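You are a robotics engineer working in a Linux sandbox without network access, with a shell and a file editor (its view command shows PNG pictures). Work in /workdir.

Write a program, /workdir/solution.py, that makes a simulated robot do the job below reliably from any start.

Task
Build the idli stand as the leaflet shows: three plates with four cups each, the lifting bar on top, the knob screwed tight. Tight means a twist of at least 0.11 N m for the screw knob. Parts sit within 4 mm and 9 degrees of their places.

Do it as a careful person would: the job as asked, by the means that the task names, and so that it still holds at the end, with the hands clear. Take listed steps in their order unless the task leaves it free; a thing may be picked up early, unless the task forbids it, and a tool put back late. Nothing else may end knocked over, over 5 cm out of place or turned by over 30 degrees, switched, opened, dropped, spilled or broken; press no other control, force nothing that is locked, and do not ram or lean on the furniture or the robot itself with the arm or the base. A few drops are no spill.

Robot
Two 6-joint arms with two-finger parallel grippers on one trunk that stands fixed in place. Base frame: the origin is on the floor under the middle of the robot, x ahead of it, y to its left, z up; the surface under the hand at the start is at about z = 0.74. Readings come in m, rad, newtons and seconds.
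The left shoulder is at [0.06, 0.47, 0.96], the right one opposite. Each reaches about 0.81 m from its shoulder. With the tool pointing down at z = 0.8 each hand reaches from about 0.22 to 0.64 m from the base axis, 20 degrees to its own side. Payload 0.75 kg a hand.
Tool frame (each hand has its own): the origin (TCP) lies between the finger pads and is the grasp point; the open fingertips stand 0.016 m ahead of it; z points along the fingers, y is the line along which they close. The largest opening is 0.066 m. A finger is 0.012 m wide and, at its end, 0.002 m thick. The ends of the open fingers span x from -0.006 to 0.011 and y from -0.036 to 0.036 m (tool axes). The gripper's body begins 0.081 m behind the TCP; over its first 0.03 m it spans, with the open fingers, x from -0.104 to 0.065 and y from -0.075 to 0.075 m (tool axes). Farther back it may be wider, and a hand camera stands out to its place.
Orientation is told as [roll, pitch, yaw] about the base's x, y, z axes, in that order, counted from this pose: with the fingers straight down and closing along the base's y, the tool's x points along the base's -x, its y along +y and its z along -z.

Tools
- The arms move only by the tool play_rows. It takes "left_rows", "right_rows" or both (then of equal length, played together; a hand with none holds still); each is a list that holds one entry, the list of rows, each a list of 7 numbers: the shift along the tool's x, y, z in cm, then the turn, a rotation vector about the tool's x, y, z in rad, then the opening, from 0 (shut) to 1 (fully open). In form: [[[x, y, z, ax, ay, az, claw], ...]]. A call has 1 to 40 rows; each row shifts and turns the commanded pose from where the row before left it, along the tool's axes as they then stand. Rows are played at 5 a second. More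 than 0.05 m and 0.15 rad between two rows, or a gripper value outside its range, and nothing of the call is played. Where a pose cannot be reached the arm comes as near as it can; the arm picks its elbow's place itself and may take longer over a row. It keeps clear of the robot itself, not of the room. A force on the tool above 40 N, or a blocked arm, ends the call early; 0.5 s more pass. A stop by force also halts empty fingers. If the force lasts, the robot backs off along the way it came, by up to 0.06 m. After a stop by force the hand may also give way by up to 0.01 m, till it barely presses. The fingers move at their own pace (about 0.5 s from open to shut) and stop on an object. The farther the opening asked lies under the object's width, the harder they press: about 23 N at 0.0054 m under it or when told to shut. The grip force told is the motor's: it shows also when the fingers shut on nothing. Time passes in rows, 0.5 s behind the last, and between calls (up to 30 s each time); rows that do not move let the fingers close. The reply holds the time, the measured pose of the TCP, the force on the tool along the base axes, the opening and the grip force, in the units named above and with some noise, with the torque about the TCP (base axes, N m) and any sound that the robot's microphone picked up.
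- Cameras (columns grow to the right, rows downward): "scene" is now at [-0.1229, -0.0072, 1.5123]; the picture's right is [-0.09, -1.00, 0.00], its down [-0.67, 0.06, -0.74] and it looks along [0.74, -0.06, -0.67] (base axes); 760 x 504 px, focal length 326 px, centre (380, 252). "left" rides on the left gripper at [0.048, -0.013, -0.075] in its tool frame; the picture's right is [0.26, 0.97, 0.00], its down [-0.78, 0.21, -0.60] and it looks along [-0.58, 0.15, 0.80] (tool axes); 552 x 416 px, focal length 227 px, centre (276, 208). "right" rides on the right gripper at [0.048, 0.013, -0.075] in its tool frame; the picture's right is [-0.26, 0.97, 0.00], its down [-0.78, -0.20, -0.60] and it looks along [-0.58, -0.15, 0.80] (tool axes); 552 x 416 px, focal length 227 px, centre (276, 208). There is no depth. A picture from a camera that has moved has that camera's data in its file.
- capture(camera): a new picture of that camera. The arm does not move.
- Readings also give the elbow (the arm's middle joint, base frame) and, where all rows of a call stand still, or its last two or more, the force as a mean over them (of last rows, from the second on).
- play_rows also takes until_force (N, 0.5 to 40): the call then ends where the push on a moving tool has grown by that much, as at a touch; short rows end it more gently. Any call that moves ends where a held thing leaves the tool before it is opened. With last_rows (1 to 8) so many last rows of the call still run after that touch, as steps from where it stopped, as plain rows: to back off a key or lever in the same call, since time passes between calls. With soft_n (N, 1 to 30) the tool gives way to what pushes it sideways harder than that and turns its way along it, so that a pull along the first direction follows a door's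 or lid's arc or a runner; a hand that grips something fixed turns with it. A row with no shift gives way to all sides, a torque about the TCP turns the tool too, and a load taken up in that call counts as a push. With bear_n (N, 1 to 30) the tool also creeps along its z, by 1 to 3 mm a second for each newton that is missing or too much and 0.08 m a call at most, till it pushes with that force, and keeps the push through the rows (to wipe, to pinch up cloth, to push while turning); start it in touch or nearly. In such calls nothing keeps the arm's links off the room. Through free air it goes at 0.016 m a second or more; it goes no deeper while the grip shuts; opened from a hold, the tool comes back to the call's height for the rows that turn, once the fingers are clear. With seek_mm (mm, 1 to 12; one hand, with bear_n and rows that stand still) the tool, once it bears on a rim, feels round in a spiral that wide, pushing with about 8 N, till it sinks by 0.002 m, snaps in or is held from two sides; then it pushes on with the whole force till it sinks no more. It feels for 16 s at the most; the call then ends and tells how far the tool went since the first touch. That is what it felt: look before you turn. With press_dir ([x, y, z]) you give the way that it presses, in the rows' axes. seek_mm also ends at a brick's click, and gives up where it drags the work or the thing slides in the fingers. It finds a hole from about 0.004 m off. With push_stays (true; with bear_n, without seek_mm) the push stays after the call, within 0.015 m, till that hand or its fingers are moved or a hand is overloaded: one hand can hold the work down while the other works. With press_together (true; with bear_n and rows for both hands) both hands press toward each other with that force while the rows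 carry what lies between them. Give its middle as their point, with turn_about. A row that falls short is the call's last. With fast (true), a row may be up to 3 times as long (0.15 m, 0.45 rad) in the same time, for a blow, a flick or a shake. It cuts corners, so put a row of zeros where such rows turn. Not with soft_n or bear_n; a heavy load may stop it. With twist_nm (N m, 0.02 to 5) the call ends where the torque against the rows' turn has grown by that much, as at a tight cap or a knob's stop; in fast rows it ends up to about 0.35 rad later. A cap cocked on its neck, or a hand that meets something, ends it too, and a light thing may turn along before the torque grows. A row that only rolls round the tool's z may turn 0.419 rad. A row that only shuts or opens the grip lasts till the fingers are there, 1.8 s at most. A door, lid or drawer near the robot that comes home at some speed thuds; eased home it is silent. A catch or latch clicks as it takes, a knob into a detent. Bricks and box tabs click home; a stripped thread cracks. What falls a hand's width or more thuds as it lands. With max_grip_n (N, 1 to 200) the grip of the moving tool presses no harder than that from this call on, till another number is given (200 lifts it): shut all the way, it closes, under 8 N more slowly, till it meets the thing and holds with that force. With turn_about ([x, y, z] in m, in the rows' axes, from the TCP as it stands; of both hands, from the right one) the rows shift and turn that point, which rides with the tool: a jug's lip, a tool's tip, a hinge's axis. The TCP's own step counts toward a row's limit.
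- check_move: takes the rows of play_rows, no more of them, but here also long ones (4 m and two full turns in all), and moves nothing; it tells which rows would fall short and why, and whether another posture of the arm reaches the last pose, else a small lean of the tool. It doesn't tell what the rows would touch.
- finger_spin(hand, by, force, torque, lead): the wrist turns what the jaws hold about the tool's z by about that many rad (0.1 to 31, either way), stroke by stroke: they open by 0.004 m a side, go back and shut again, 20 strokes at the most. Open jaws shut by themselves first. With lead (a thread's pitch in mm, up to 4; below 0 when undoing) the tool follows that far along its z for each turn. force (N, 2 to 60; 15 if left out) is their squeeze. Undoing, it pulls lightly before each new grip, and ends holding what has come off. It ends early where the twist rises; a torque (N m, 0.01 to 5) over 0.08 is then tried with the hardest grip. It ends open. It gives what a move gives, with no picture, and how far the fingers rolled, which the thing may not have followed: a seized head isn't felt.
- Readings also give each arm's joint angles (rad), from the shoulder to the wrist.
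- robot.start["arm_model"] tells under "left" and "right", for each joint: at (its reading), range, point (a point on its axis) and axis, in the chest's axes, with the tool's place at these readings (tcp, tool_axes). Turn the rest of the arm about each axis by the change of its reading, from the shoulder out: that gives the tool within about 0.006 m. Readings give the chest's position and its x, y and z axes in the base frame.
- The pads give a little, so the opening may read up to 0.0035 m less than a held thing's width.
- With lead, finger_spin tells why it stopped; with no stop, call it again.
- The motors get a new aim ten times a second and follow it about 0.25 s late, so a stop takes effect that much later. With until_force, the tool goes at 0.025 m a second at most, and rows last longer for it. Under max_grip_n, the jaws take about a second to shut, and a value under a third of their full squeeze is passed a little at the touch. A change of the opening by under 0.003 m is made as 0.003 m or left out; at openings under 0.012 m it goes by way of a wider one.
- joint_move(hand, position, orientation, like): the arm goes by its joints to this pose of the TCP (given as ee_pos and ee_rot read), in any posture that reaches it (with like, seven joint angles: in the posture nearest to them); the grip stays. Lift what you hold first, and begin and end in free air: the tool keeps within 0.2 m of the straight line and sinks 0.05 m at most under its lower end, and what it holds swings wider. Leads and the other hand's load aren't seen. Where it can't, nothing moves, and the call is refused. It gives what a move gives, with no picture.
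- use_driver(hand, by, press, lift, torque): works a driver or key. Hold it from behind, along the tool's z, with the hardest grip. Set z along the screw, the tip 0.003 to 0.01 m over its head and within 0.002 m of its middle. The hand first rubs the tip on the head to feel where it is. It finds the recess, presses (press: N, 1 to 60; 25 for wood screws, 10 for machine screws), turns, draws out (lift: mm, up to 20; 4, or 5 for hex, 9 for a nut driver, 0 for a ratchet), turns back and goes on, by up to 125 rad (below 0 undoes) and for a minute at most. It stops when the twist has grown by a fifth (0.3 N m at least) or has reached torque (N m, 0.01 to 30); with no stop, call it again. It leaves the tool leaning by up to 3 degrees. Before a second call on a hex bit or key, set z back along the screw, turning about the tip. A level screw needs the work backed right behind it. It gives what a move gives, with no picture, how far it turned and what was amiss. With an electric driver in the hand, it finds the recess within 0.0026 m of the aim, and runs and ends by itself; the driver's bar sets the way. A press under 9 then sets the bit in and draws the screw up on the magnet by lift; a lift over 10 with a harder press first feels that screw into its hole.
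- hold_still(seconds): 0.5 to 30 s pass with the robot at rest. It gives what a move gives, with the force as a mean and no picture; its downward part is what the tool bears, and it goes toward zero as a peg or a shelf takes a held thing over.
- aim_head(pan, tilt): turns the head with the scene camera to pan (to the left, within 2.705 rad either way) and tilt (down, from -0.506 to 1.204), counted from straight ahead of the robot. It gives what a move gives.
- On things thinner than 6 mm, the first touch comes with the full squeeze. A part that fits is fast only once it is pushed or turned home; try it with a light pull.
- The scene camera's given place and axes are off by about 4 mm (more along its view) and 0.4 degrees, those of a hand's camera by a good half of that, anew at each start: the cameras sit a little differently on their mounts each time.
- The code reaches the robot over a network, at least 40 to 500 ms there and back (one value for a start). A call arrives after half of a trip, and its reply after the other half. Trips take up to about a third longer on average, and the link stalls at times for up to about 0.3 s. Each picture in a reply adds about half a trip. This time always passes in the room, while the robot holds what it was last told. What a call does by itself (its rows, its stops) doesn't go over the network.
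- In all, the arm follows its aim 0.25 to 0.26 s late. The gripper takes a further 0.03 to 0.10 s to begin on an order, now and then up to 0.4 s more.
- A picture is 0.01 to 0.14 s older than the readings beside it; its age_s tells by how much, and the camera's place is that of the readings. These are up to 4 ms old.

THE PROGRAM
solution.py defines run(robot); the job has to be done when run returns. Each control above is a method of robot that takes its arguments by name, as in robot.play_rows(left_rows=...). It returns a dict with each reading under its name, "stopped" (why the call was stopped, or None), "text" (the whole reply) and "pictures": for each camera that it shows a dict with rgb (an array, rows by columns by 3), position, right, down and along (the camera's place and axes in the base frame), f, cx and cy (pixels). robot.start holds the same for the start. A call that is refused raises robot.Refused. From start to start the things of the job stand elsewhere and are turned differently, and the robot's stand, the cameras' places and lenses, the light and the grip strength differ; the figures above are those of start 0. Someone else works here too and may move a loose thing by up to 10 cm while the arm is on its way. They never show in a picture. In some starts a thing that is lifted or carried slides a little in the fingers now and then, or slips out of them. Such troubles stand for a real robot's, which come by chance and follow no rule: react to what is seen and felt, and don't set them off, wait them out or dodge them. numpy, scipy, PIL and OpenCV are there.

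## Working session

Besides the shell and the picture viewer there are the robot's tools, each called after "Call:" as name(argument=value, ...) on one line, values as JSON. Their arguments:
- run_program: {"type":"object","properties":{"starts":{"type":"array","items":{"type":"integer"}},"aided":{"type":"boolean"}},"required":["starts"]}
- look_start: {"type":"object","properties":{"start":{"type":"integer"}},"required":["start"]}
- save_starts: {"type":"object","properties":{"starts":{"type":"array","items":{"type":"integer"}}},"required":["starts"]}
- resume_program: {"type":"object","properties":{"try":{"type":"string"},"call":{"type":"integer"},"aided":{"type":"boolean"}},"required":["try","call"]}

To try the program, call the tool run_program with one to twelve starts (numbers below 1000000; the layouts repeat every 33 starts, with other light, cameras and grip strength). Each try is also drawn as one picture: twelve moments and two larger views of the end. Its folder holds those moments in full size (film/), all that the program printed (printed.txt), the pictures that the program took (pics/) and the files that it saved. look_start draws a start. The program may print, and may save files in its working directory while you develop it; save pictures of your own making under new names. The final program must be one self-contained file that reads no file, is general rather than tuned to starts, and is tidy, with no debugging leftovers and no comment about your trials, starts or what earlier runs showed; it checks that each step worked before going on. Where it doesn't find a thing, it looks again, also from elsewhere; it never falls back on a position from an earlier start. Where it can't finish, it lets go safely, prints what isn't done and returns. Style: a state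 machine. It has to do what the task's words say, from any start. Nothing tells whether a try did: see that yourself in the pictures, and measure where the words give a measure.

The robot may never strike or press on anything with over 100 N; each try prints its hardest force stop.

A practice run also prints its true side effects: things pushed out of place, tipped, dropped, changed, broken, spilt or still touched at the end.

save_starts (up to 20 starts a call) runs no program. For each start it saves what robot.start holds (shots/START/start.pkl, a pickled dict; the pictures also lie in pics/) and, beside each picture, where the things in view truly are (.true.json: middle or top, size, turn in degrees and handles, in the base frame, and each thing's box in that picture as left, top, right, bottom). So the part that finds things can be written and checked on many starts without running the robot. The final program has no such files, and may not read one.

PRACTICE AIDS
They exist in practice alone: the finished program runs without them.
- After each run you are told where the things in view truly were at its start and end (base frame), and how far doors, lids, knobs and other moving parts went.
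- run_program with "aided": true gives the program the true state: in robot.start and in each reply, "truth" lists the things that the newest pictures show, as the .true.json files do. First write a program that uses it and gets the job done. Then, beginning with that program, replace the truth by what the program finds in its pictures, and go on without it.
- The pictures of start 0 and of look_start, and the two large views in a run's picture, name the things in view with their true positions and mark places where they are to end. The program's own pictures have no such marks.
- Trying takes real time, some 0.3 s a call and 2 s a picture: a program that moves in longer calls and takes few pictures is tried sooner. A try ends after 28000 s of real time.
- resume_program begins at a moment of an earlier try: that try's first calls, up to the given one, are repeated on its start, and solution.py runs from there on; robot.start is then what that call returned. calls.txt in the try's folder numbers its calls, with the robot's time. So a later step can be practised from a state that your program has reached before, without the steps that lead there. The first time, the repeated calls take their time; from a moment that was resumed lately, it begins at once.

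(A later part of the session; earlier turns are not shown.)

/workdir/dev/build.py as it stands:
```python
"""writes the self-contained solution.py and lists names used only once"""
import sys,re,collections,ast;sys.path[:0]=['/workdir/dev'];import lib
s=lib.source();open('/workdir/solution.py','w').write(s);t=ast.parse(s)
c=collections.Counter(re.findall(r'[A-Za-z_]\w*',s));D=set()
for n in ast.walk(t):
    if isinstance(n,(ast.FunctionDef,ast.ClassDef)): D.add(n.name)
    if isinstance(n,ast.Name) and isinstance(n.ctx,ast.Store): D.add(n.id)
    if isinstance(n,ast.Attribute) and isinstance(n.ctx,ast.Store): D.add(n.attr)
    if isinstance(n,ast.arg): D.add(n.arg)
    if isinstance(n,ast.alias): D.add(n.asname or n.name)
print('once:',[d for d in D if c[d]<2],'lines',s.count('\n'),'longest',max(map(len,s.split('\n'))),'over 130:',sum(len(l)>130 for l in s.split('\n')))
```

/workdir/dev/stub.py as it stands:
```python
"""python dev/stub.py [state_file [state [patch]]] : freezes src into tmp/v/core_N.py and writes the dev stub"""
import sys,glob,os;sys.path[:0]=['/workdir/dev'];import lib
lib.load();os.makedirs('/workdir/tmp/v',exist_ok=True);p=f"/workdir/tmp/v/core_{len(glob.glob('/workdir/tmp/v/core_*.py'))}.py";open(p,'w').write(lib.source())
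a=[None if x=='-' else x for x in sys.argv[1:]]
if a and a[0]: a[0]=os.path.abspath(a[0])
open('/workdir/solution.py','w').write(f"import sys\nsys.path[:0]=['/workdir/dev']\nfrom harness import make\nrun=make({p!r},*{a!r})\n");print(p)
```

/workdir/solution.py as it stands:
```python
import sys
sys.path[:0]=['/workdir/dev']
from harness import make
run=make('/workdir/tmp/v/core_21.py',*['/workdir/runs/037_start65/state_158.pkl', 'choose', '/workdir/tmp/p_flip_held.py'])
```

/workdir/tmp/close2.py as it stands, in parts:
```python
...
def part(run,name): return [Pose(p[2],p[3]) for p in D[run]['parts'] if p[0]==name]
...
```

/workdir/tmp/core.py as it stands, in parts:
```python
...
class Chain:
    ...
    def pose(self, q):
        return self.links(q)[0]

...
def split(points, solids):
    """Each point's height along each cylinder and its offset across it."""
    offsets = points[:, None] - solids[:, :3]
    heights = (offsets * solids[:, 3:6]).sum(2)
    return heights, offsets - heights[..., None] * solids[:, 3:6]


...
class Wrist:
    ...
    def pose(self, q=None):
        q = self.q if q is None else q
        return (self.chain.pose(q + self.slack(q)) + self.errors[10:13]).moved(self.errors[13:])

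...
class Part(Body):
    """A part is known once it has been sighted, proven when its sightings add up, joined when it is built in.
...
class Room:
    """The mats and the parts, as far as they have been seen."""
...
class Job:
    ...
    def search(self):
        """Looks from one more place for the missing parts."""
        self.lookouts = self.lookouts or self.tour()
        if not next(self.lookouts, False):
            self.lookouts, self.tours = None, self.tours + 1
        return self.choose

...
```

```bash
cd /workdir && grep -v "move" runs/041_start65/log.txt | cut -c1-150 | head -60
```

```text
 158      0 choose -> fetch cpu 0.1 C9 at [ 0.425 -0.284  0.749] tilt 0 right lean 15 worth 2.9 seat 4
 160    464    look r C6:79/3.0 C9:46/3.3 c17?:42/2.2 C10:55/1.9 C14:56 C12:62
 163    473 fetch -> carry cpu 0.4 gap 47.4 F [-0.8  0.3 -3.9]
 164    473    look r C9:54/11.8 C6:77 c17?:44/2.4 C10:56 C12:67 c11?:44/2.6 c15?:35/1.5
 166    478    look r P1:50/1.4 C9:50/5.2 C7:62 C10:68 C14:64
 166    478 carry -> lower cpu 1.3 gap 47.4 F [-4.7 -5.  -1. ]
 170    486 lower -> let_go cpu 0.0 
 172    492 let_go -> verify cpu 0.0 
 173    492    look r P1:75 C9:75/5.2 C7:77 C10:57 c14?:45/1.5 C15:54
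 173    492 verify RAISED Trouble('the cup does not sit right')
 175    497 recover -> c2 cpu 0.0 
 175    497 choose -> fetch cpu 9.1 C9 at [ 0.413 -0.108  0.75 ] tilt 10 right lean 48 worth 2.9 seat None
 177    514    look r S0:73/1.7 P1:68 C9:54/5.3 C7:77 C8:65/1.6
 182    526 fetch -> carry cpu 0.6 gap 48.1 F [-0.9 -0.4 -3.8]
 183    526    look r S0:56/1.3 P1:69 c9?:14/6.9 C7:74/1.5
 184    526    look r S0:54 P1:85 c9?:21/8.8 C7:75
 184    526 carry RAISED Trouble('the cup is not held as it was')
 184    526 recover -> carry cpu 0.0 
 185    526    look r S0:56 P1:89 c9?:11/4.8 C7:77/1.4
 186    526    look r S0:55 P1:86 c9?:15/4.7 C7:75
 186    526 carry RAISED Trouble('the cup is not held as it was')
 186    526 recover -> carry cpu 0.0 
 187    526    look r S0:55 P1:87 c9?:22/22.5 C7:78
 189    533    look r p1?:-21 s0?:18 c9?:20/1.4 c7?:-18/2.0 c8?:9
 189    533 carry -> set_down cpu 1.4 gap 48.1 F [-5.1 -1.9  0.1]
 190    537 set_down -> let_go cpu 0.0 
 193    541    OVERTURN 9 0.36 [ 0.471 -0.226  0.781] 178.0353498736867
 193    541    look r P1:63 S0:57 c9?:36/18.3 C7:53/1.5 c8?:9
 193    541 let_go -> c2 cpu 0.5 
 193    541 choose -> find_stand cpu 0.0 
 197    552    look r S0:41/1.2 P1:80 C7:78 C8:76/1.4 C9:65/3.0
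 198    552    look r S0:58 P1:82 C7:80 C8:80 C9:70/1.8
 198    552 find_stand -> c2 cpu 2.2 
 198    552 choose -> examine cpu 0.0 
 200    557    look r C9:70/2.8 C10:54 C14:63 C12:61 c15?:34 C16:66
 200    557 examine -> c2 cpu 0.5 
 200    557 choose -> size_up cpu 0.0 
 202    561    look r C9:81/1.3 C10:72 C14:73 C11:55
 204    566    look r P1:51 S0:54 C10:69/1.7 C9:66 c15?:32 c7?:38 c8?:19/1.9
 207    579    look r C9:59/1.3 C6:55/2.6 C10:53 C13:63/1.5 C17:51/1.8 C14:54
 207    579    WEIGH 3 [ 0.471 -0.225  0.781] 178 -> [ 0.471 -0.225  0.781] 178
 207    579 size_up -> c2 cpu 2.3 
 207    579 choose -> fetch cpu 3.5 C9 at [ 0.471 -0.225  0.781] tilt 178 right lean 129 worth 1.4 seat None
 210    595    look r C9:65/1.8 C10:65
 213    603 fetch -> carry cpu 0.5 gap 47.8 F [ 2.4  2.1 -3.2]
 214    603    look r C9:69 C10:72/2.0
 217    617    look r C9:68 C6:66/1.7 c10?:32/2.0 C13:70/1.5 C17:76/1.2 C12:64/1.2 c15?:33/4.6
 217    617 carry -> set_down cpu 2.5 gap 47.8 F [ 2.6  3.6 -4.2]
 218    621 set_down -> let_go cpu 0.0 
 221    626    look r C9:68/4.0 C6:63/1.7 C13:67 c10?:49 C17:80 c14?:33 C12:60
 221    626 let_go -> c2 cpu 0.7 
 221    626 choose -> size_up cpu 0.0 
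 224    636    look r C6:74/1.7 C9:69 C10:52/1.2 C14:62/1.3 C7:63
 226    641    look r P1:70 S0:57/1.4 C6:85/3.7 C9:82 C10:69 c7?:35 c15?:46 c8?:29/1.4
 229    655    look r C9:64 C6:71/1.8 C13:69/4.2 c10?:44 c14?:45 C12:61
 229    655    WEIGH 3 [ 0.404 -0.238  0.763] 62 -> [ 0.403 -0.238  0.763] 63
 229    655 size_up -> c2 cpu 2.3 
 229    655 choose -> fetch cpu 0.1 C9 at [ 0.403 -0.238  0.763] tilt 63 right lean 40 worth 3.6 seat 3
 231    662    look r C9:68/1.3 C6:62 C14:78/2.0 C17:55/1.2 C12:62 C13:58
 234    671 fetch -> carry cpu 0.6 gap 47.8 F [-1.3 -1.1 -3.3]
```

```bash
cd /workdir
cat > tmp/p_all.py <<'EOF'
oldinit=C.Part.__init__
def init(s,*a): oldinit(s,*a);s.sized=False
C.Part.__init__=init
oldover=C.Room.overturn
def over(room,view,cup,q):
    r=oldover(room,view,cup,q)
    if r: C.log('   OVERTURN',room.parts.index(cup),f'{q:.2f}',cup.pose().p,cup.pose().tilt/C.DEG)
    return r
C.Room.overturn=over
oldw=C.Room.weigh_attitudes
def w(room,part,views):
    a=part.pose();oldw(room,part,views);C.log('   WEIGH',room.parts.index(part),len(views),a.p,round(a.tilt/C.DEG),'->',part.pose().p,round(part.pose().tilt/C.DEG))
C.Room.weigh_attitudes=w
EOF
python dev/stub.py - choose /workdir/tmp/p_all.py
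```

```text
/workdir/tmp/v/core_22.py
```

Call:
run_program(starts=[221,215,244,112,113,224], aided=true)

```text
start 221: the program ran to its end; ended at 1547 s after 526 calls; force stops 0; side effects: none; picture: runs/042_start221/film.png
truly, at the start (base frame, m): idli stand middle [0.485, -0.052, 0.841], turned 6.0 degrees; idli plate middle [0.623, 0.326, 0.774], turned -90.0 degrees; idli cup middle [0.411, -0.19, 0.765], turned -92.0 degrees; idli cup middle [0.409, -0.272, 0.765], turned -92.0 degrees; idli cup middle [0.407, -0.354, 0.765], turned -92.0 degrees; idli cup middle [0.489, -0.267, 0.765], turned -166.0 degrees; idli plate middle [0.623, 0.154, 0.774], turned -79.0 degrees; idli cup middle [0.392, -0.455, 0.756], turned 41.0 degrees; idli cup middle [0.533, -0.444, 0.756], turned 65.0 degrees; idli cup middle [0.571, -0.195, 0.765], turned -92.0 degrees; idli cup middle [0.569, -0.277, 0.765], turned -92.0 degrees; idli plate middle [0.451, 0.326, 0.774], turned -68.0 degrees; idli cup middle [0.513, -0.357, 0.765], turned 86.0 degrees; idli cup middle [0.67, -0.172, 0.765], turned -30.0 degrees; idli cup middle [0.681, -0.261, 0.765], turned 116.0 degrees; idli cup middle [0.674, -0.362, 0.765], turned 52.0 degrees
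truly, at the end (base frame, m): idli stand middle [0.394, -0.053, 0.841], turned -42.0 degrees; idli plate middle [0.394, -0.053, 0.891], turned -134.0 degrees; idli cup middle [0.391, -0.005, 0.768], turned -86.0 degrees; idli cup middle [0.347, -0.059, 0.818], turned -40.0 degrees; idli cup middle [0.398, -0.099, 0.768], turned -148.0 degrees; idli plate middle [0.394, -0.053, 0.791], turned -130.0 degrees; idli cup middle [0.442, -0.05, 0.868], turned 117.0 degrees; idli cup middle [0.347, -0.053, 0.868], turned 127.0 degrees; idli cup middle [0.348, -0.057, 0.768], turned -73.0 degrees; idli plate middle [0.394, -0.053, 0.841], turned -130.0 degrees; idli cup middle [0.397, -0.1, 0.818], turned 121.0 degrees; idli cup middle [0.392, -0.004, 0.868], turned 147.0 degrees; idli cup middle [0.395, -0.1, 0.868], turned 98.0 degrees; lifting bar middle [0.394, -0.053, 0.922], turned -43.0 degrees; screw knob middle [0.394, -0.053, 0.941], turned 85.0 degrees
The stand is built and the knob is tight.
seated 17 tight True troubles 0 real 2071 cpu 129

start 215: the program ran to its end; ended at 1488 s after 581 calls; force stops 0; side effects: none; picture: runs/042_start215/film.png
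truly, at the start (base frame, m): idli stand middle [0.432, 0.011, 0.841], turned -105.0 degrees; idli plate middle [0.599, 0.392, 0.774], turned 6.0 degrees; idli cup middle [0.317, -0.148, 0.765], turned -90.0 degrees; idli cup middle [0.37, -0.226, 0.765], turned -90.0 degrees; idli cup middle [0.317, -0.312, 0.765], turned -90.0 degrees; idli cup middle [0.397, -0.148, 0.765], turned -90.0 degrees; idli plate middle [0.527, 0.201, 0.774], turned -80.0 degrees; idli cup middle [0.409, -0.401, 0.756], turned -87.0 degrees; idli cup middle [0.301, -0.401, 0.756], turned -171.0 degrees; idli cup middle [0.285, -0.22, 0.765], turned -72.0 degrees; idli cup middle [0.477, -0.23, 0.765], turned -90.0 degrees; idli plate middle [0.359, 0.377, 0.774], turned -69.0 degrees; idli cup middle [0.417, -0.316, 0.765], turned -99.0 degrees; idli cup middle [0.615, -0.13, 0.761], turned -70.0 degrees; idli cup middle [0.621, -0.216, 0.756], turned 137.0 degrees; idli cup middle [0.597, -0.374, 0.76], turned 133.0 degrees
truly, at the end (base frame, m): idli stand middle [0.339, -0.014, 0.841], turned -123.0 degrees; idli plate middle [0.339, -0.014, 0.891], turned -30.0 degrees; idli cup middle [0.294, -0.026, 0.768], turned -72.0 degrees; idli cup middle [0.327, 0.033, 0.768], turned -59.0 degrees; idli plate middle [0.339, -0.014, 0.791], turned -119.0 degrees; idli cup middle [0.328, 0.032, 0.868], turned -13.0 degrees; idli cup middle [0.385, -0.001, 0.868], turned -96.0 degrees; idli cup middle [0.352, -0.059, 0.768], turned -71.0 degrees; idli plate middle [0.34, -0.014, 0.841], turned -121.0 degrees; idli cup middle [0.293, -0.026, 0.868], turned -27.0 degrees; idli cup middle [0.294, -0.027, 0.818], turned 169.0 degrees; idli cup middle [0.351, -0.058, 0.868], turned -165.0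 degrees; lifting bar middle [0.339, -0.014, 0.922], turned -124.0 degrees; screw knob middle [0.339, -0.014, 0.941], turned 99.0 degrees; green chopping board middle [0.443, 0.289, 0.744], turned -91.0 degrees; blue chopping board middle [0.437, -0.23, 0.744], turned -90.0 degrees
The stand is built and the knob is tight.
seated 17 tight True troubles 0 real 2003 cpu 158

start 244: the program ran to its end; ended at 1442 s after 561 calls; force stops 0; side effects: none; picture: runs/042_start244/film.png
truly, at the start (base frame, m): idli stand middle [0.464, -0.054, 0.841], turned -95.0 degrees; idli plate middle [0.627, 0.39, 0.774], turned 19.0 degrees; idli cup middle [0.346, -0.278, 0.765], turned 81.0 degrees; idli cup middle [0.556, -0.282, 0.765], turned 102.0 degrees; idli cup middle [0.344, -0.38, 0.765], turned -126.0 degrees; idli cup middle [0.447, -0.198, 0.765], turned -90.0 degrees; idli plate middle [0.573, 0.154, 0.774], turned -79.0 degrees; idli cup middle [0.54, -0.45, 0.756], turned -87.0 degrees; idli cup middle [0.447, -0.376, 0.765], turned -87.0 degrees; idli cup middle [0.527, -0.198, 0.765], turned -90.0 degrees; idli cup middle [0.481, -0.268, 0.765], turned 178.0 degrees; idli plate middle [0.369, 0.366, 0.774], turned -82.0 degrees; idli cup middle [0.426, -0.457, 0.756], turned 165.0 degrees; idli cup middle [0.662, -0.172, 0.761], turned 164.0 degrees; idli cup middle [0.709, -0.26, 0.756], turned -39.0 degrees; idli cup middle [0.67, -0.388, 0.761], turned 75.0 degrees
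truly, at the end (base frame, m): idli stand middle [0.386, -0.051, 0.841], turned -126.0 degrees; idli plate middle [0.387, -0.05, 0.891], turned -34.0 degrees; idli cup middle [0.394, -0.096, 0.768], turned 91.0 degrees; idli cup middle [0.341, -0.059, 0.818], turned -87.0 degrees; idli plate middle [0.387, -0.05, 0.791], turned -125.0 degrees; idli cup middle [0.396, -0.097, 0.868], turned -47.0 degrees; idli cup middle [0.395, -0.096, 0.818], turned -63.0 degrees; idli cup middle [0.379, -0.002, 0.768], turned -66.0 degrees; idli cup middle [0.34, -0.057, 0.768], turned -140.0 degrees; idli plate middle [0.386, -0.05, 0.841], turned -124.0 degrees; idli cup middle [0.379, -0.004, 0.868], turned -109.0 degrees; idli cup middle [0.379, -0.003, 0.818], turned 129.0 degrees; idli cup middle [0.435, -0.041, 0.868], turned -28.0 degrees; idli cup middle [0.341, -0.059, 0.868], turned 68.0 degrees; lifting bar middle [0.387, -0.05, 0.922], turned -37.0 degrees; screw knob middle [0.386, -0.051, 0.941], turned 4.0 degrees
The stand is built and the knob is tight.
seated 17 tight True troubles 0 real 1909 cpu 147

start 112: the program ran to its end; ended at 1453 s after 561 calls; force stops 0; side effects: none; picture: runs/042_start112/film.png
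truly, at the start (base frame, m): idli stand middle [0.464, -0.054, 0.841], turned -95.0 degrees; idli plate middle [0.627, 0.39, 0.774], turned 19.0 degrees; idli cup middle [0.346, -0.278, 0.765], turned 81.0 degrees; idli cup middle [0.556, -0.282, 0.765], turned 102.0 degrees; idli cup middle [0.344, -0.38, 0.765], turned -126.0 degrees; idli cup middle [0.447, -0.198, 0.765], turned -90.0 degrees; idli plate middle [0.573, 0.154, 0.774], turned -79.0 degrees; idli cup middle [0.54, -0.45, 0.756], turned -87.0 degrees; idli cup middle [0.447, -0.376, 0.765], turned -87.0 degrees; idli cup middle [0.527, -0.198, 0.765], turned -90.0 degrees; idli cup middle [0.481, -0.268, 0.765], turned 178.0 degrees; idli plate middle [0.369, 0.366, 0.774], turned -82.0 degrees; idli cup middle [0.426, -0.457, 0.756], turned 165.0 degrees; idli cup middle [0.662, -0.172, 0.761], turned 164.0 degrees; idli cup middle [0.709, -0.26, 0.756], turned -39.0 degrees; idli cup middle [0.67, -0.388, 0.761], turned 75.0 degrees
truly, at the end (base frame, m): idli stand middle [0.39, -0.05, 0.841], turned -129.0 degrees; idli plate middle [0.39, -0.049, 0.891], turned -37.0 degrees; idli cup middle [0.395, -0.096, 0.768], turned 166.0 degrees; idli cup middle [0.342, -0.055, 0.818], turned -74.0 degrees; idli plate middle [0.39, -0.05, 0.791], turned -128.0 degrees; idli cup middle [0.396, -0.096, 0.868], turned -49.0 degrees; idli cup middle [0.396, -0.095, 0.818], turned -60.0 degrees; idli cup middle [0.342, -0.055, 0.768], turned -160.0 degrees; idli plate middle [0.39, -0.049, 0.841], turned -128.0 degrees; idli cup middle [0.383, -0.002, 0.868], turned -125.0 degrees; idli cup middle [0.385, -0.002, 0.818], turned 129.0 degrees; idli cup middle [0.439, -0.043, 0.868], turned -30.0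 degrees; idli cup middle [0.343, -0.056, 0.868], turned 50.0 degrees; lifting bar middle [0.39, -0.049, 0.922], turned -40.0 degrees; screw knob middle [0.39, -0.05, 0.941], turned -12.0 degrees; blue chopping board middle [0.487, -0.28, 0.744], turned -90.0 degrees
fetch: the right arm was stopped on its way
The stand is built and the knob is tight.
seated 17 tight True troubles 1 real 1930 cpu 146

start 113: the program ran to its end; ended at 1538 s after 570 calls; force stops 0; side effects: none; picture: runs/042_start113/film.png
truly, at the start (base frame, m): idli stand middle [0.493, -0.038, 0.841], turned 179.0 degrees; idli plate middle [0.534, 0.32, 0.774], turned -94.0 degrees; idli cup middle [0.309, -0.453, 0.756], turned -57.0 degrees; idli cup middle [0.472, -0.435, 0.756], turned -96.0 degrees; idli cup middle [0.317, -0.362, 0.765], turned -90.0 degrees; idli cup middle [0.397, -0.198, 0.765], turned -90.0 degrees; idli plate middle [0.522, 0.149, 0.774], turned -83.0 degrees; idli cup middle [0.479, -0.267, 0.765], turned -158.0 degrees; idli cup middle [0.395, -0.45, 0.756], turned -26.0 degrees; idli cup middle [0.319, -0.197, 0.765], turned 30.0 degrees; idli cup middle [0.319, -0.289, 0.765], turned 23.0 degrees; idli plate middle [0.364, 0.383, 0.774], turned 89.0 degrees; idli cup middle [0.477, -0.362, 0.765], turned -90.0 degrees; idli cup middle [0.624, -0.11, 0.756], turned 119.0 degrees; idli cup middle [0.613, -0.271, 0.76], turned 161.0 degrees; idli cup middle [0.549, -0.456, 0.756], turned -43.0 degrees
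truly, at the end (base frame, m): idli stand middle [0.346, -0.047, 0.841], turned 144.0 degrees; idli plate middle [0.346, -0.047, 0.841], turned -124.0 degrees; idli cup middle [0.34, 0.0, 0.868], turned 27.0 degrees; idli cup middle [0.394, -0.04, 0.868], turned -24.0 degrees; idli cup middle [0.336, 0.0, 0.818], turned -57.0 degrees; idli plate middle [0.346, -0.047, 0.791], turned -123.0 degrees; idli cup middle [0.355, -0.093, 0.768], turned -133.0 degrees; idli cup middle [0.299, -0.056, 0.818], turned 47.0 degrees; idli cup middle [0.298, -0.058, 0.768], turned 64.0 degrees; idli plate middle [0.346, -0.047, 0.891], turned 54.0 degrees; idli cup middle [0.354, -0.092, 0.818], turned -67.0 degrees; idli cup middle [0.353, -0.094, 0.868], turned -176.0 degrees; idli cup middle [0.3, -0.054, 0.868], turned 25.0 degrees; lifting bar middle [0.346, -0.047, 0.922], turned -129.0 degrees; screw knob middle [0.346, -0.047, 0.941], turned 47.0 degrees; blue chopping board middle [0.437, -0.28, 0.744], turned -90.0 degrees
carry: the right arm was stopped on its way
fetch: the right arm was stopped on its way
carry: the cup is not held as it was
The stand is built and the knob is tight.
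seated 17 tight True troubles 3 real 1991 cpu 144

start 224: the program ran to its end; ended at 1691 s after 572 calls; force stops 0; side effects: none; picture: runs/042_start224/film.png
truly, at the start (base frame, m): idli stand middle [0.52, 0.017, 0.841], turned -84.0 degrees; idli plate middle [0.649, 0.375, 0.774], turned -90.0 degrees; idli cup middle [0.472, -0.242, 0.765], turned -56.0 degrees; idli cup middle [0.353, -0.217, 0.761], turned 102.0 degrees; idli cup middle [0.352, -0.342, 0.761], turned 159.0 degrees; idli cup middle [0.497, -0.148, 0.765], turned -90.0 degrees; idli plate middle [0.648, 0.203, 0.774], turned -79.0 degrees; idli cup middle [0.563, -0.241, 0.765], turned 81.0 degrees; idli cup middle [0.492, -0.399, 0.756], turned -7.0 degrees; idli cup middle [0.571, -0.165, 0.765], turned 112.0 degrees; idli cup middle [0.484, -0.328, 0.765], turned 110.0 degrees; idli plate middle [0.449, 0.426, 0.774], turned -22.0 degrees; idli cup middle [0.57, -0.343, 0.765], turned 100.0 degrees; idli cup middle [0.648, -0.109, 0.765], turned -66.0 degrees; idli cup middle [0.736, -0.23, 0.756], turned -49.0 degrees; idli cup middle [0.676, -0.408, 0.756], turned 81.0 degrees
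truly, at the end (base frame, m): idli stand middle [0.39, -0.03, 0.841], turned -126.0 degrees; idli plate middle [0.389, -0.03, 0.891], turned -128.0 degrees; idli cup middle [0.343, -0.035, 0.768], turned -32.0 degrees; idli cup middle [0.439, -0.024, 0.868], turned -31.0 degrees; idli plate middle [0.389, -0.03, 0.791], turned -129.0 degrees; idli cup middle [0.384, 0.018, 0.818], turned 120.0 degrees; idli cup middle [0.385, 0.017, 0.868], turned 129.0 degrees; idli cup middle [0.395, -0.076, 0.768], turned 134.0 degrees; idli cup middle [0.396, -0.075, 0.818], turned 133.0 degrees; idli plate middle [0.389, -0.03, 0.841], turned -37.0 degrees; idli cup middle [0.343, -0.036, 0.818], turned 137.0 degrees; idli cup middle [0.396, -0.076, 0.868], turned 3.0 degrees; idli cup middle [0.343, -0.036, 0.868], turned 133.0 degrees; lifting bar middle [0.389, -0.03, 0.922], turned -36.0 degrees; screw knob middle [0.39, -0.03, 0.941], turned 169.0 degrees
carry: the right arm finds no free way
fetch: the right arm was stopped on its way
The stand is built and the knob is tight.
seated 17 tight True troubles 2 real 2213 cpu 151
```

```bash
cd /workdir; grep -c WEIGH runs/042_*/log.txt | tr '\n' ' '; echo; grep OVERTURN runs/042_*/log.txt; python - <<'EOF'
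import re,glob,numpy as np
R=[]
for f in glob.glob('/workdir/runs/042_*/log.txt'):
    for l in open(f):
        m=re.search(r'WEIGH (\d+) (\d) \[(.*?)\] (\d+) -> \[(.*?)\] (\d+)',l)
        if m:
            a,b=np.array(m[3].split(),float),np.array(m[5].split(),float);R.append((f.split('/')[3],int(m[1]),int(m[2]),int(m[4]),int(m[6]),round(np.linalg.norm(a-b)*1e3,1)))
print(len(R));print([r for r in R if abs(r[3]-r[4])>3 or r[5]>2.5 or r[2]<3]);print('leaning',[(r[3],r[4]) for r in R if r[3]>6])
EOF
grep -n -B9 -A16 "no free way" runs/042_start224/log.txt | cut -c1-160; grep -n -B6 -A14 "not held as" runs/042_start113/log.txt | grep -v move | cut -c1-160
```

```text
runs/042_start112/log.txt:15 runs/042_start113/log.txt:16 runs/042_start215/log.txt:14 runs/042_start221/log.txt:13 runs/042_start224/log.txt:14 runs/042_start244/log.txt:14 
86
[('042_start221', 13, 2, 0, 2, np.float64(1.0)), ('042_start113', 5, 3, 8, 0, np.float64(2.4)), ('042_start215', 5, 3, 8, 0, np.float64(2.4))]
leaning [(21, 21), (63, 63), (63, 62), (63, 63), (63, 64), (64, 64), (21, 21), (62, 63), (63, 63), (63, 63), (19, 19), (178, 178), (8, 0), (18, 18), (63, 62), (63, 62), (8, 0)]
237- 195    611 verify -> choose cpu 0.6 miss 0.0 -0.0mm 0.0deg
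238- 195    611 choose -> fetch cpu 0.3 C16 at [ 0.373 -0.218  0.755] tilt 62 right lean 30 worth 2.6 seat 3
239- 197    625       move r 0.035 miss [1.7 1.8 1.9] [ 0.1 -0.4 -0.1] F [-0.6  1.4  1.9]
240- 198    625    look r C16:80/2.1 C13:75/1.7 C7:59 C10:52 c9?:35 c8?:40 C17:63 c12?:46
241- 199    630       move r 0.008 miss [0.7 2.1 1.7] [ 0.  -0.1  0.5] F [-2.3  0.   6. ]
242- 200    632       move r 0.004 miss [0.6 2.1 1.5] [ 0.2 -0.3  0.3] F [-3.9  0.7  9.4]
243- 202    636       move r 0.012 miss [ 1.4 -3.7 -1.6] [-1.3 -0.2  0.1] F [ 0.6  2.2 -4. ]
244- 202    636 fetch -> carry cpu 1.0 gap 47.6 F [ 0.6  2.2 -4. ]
245- 203    636    look r C16:65/8.6 C13:81/1.2 c10?:48 C17:66 c8?:47
246: 203    636 carry RAISED Trouble('the right arm finds no free way')
247- 203    636 recover -> carry cpu 0.0 
248- 204    636    look r C16:65/2.3 C13:78 C10:50 C17:64 c8?:44
249- 206    668       move r 0.022 miss [4.1 2.1 1.4] [ 0.  -0.7 -0.3] F [-3.  -7.5  0.8]
250- 207    668    look r P1:82 C16:70/1.8 B4:63 C6:78/2.1
251- 207    668 carry -> lower cpu 12.5 gap 47.6 F [-3.  -7.5  0.8]
252- 208    671       move r 0.008 miss [3.2 2.7 1.2] [ 0.3 -0.4  0. ] F [-1.6 -7.4  0.5]
253- 209    673       move r 0.004 miss [1.3 2.3 0.8] [ 0.2 -0.3 -0. ] F [ 3.   7.1 -2.4]
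254- 210    675       move r 0.004 miss [-0.5  0.8 -0.9] [ 0.2 -0.  -0.2] F [ 3.2  7.8 -3.2]
255- 211    677       move r 0.007 miss [4.5 3.6 8.7] [ 0.5 -0.9 -0.1] F [-3.5 -5.3  4.5]
256- 212    679       move r 0.004 miss [3.7 1.8 7.2] [ 0.7 -0.9 -0.2] F [-2.8 -9.5  7. ]
257- 212    679 lower -> let_go cpu 0.0 
258- 214    683       move r 0.008 miss [0.2 2.  4.9] [ 0.5 -0.4 -0.4] F [ 1.   0.7 -2.1]
259- 214    683 let_go -> verify cpu 0.0 
260- 215    683    look r P1:73 B4:63 C16:73/2.9 C6:74 K5:69/1.9
261- 215    683 verify -> choose cpu 0.4 miss 0.0 -0.0mm 0.0deg
262- 215    683 choose -> fetch cpu 0.1 C8 at [ 0.575 -0.164  0.749] tilt 0 right lean 40 worth 3.8 seat 1
386- 312    888    look r C17:70/1.3 C12:67
388- 315    897 fetch RAISED Trouble('the right arm was stopped on its way')
390- 316    899 recover -> carry cpu 0.0 
391: 316    899 carry RAISED Trouble('the cup is not held as it was')
393- 318    904 recover -> choose cpu 0.0 
394- 318    904 choose -> search cpu 0.0 
396- 321    908    look r C12:94
397- 321    908 search -> choose cpu 0.9 
398- 321    908 choose -> examine cpu 0.0 
400- 323    912    look r C17:69
401- 323    912 examine -> choose cpu 0.4 
402- 323    912 choose -> size_up cpu 0.0 
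404- 325    914    look r C17:67
```

```bash
cd /workdir && python dev/build.py && cp solution.py tmp/v/standalone_043.py && python -m pyflakes solution.py 2>/dev/null | head; grep -n "open(\|pickle\|truth\|harness\|sized_up" solution.py; head -6 solution.py
```

```text
once: ['__add__', '__post_init__', '__sub__', '__matmul__'] lines 2218 longest 144 over 130: 11
"""Builds the idli stand: three plates with four cups each, the lifting bar and the knob.

The parts are found by fitting their outlines to the pictures.  The same fits calibrate the arms, whose
readings are some degrees off.  A state machine (Job) takes the leaflet's steps in order and looks at the
result of each before it goes on.
"""
```

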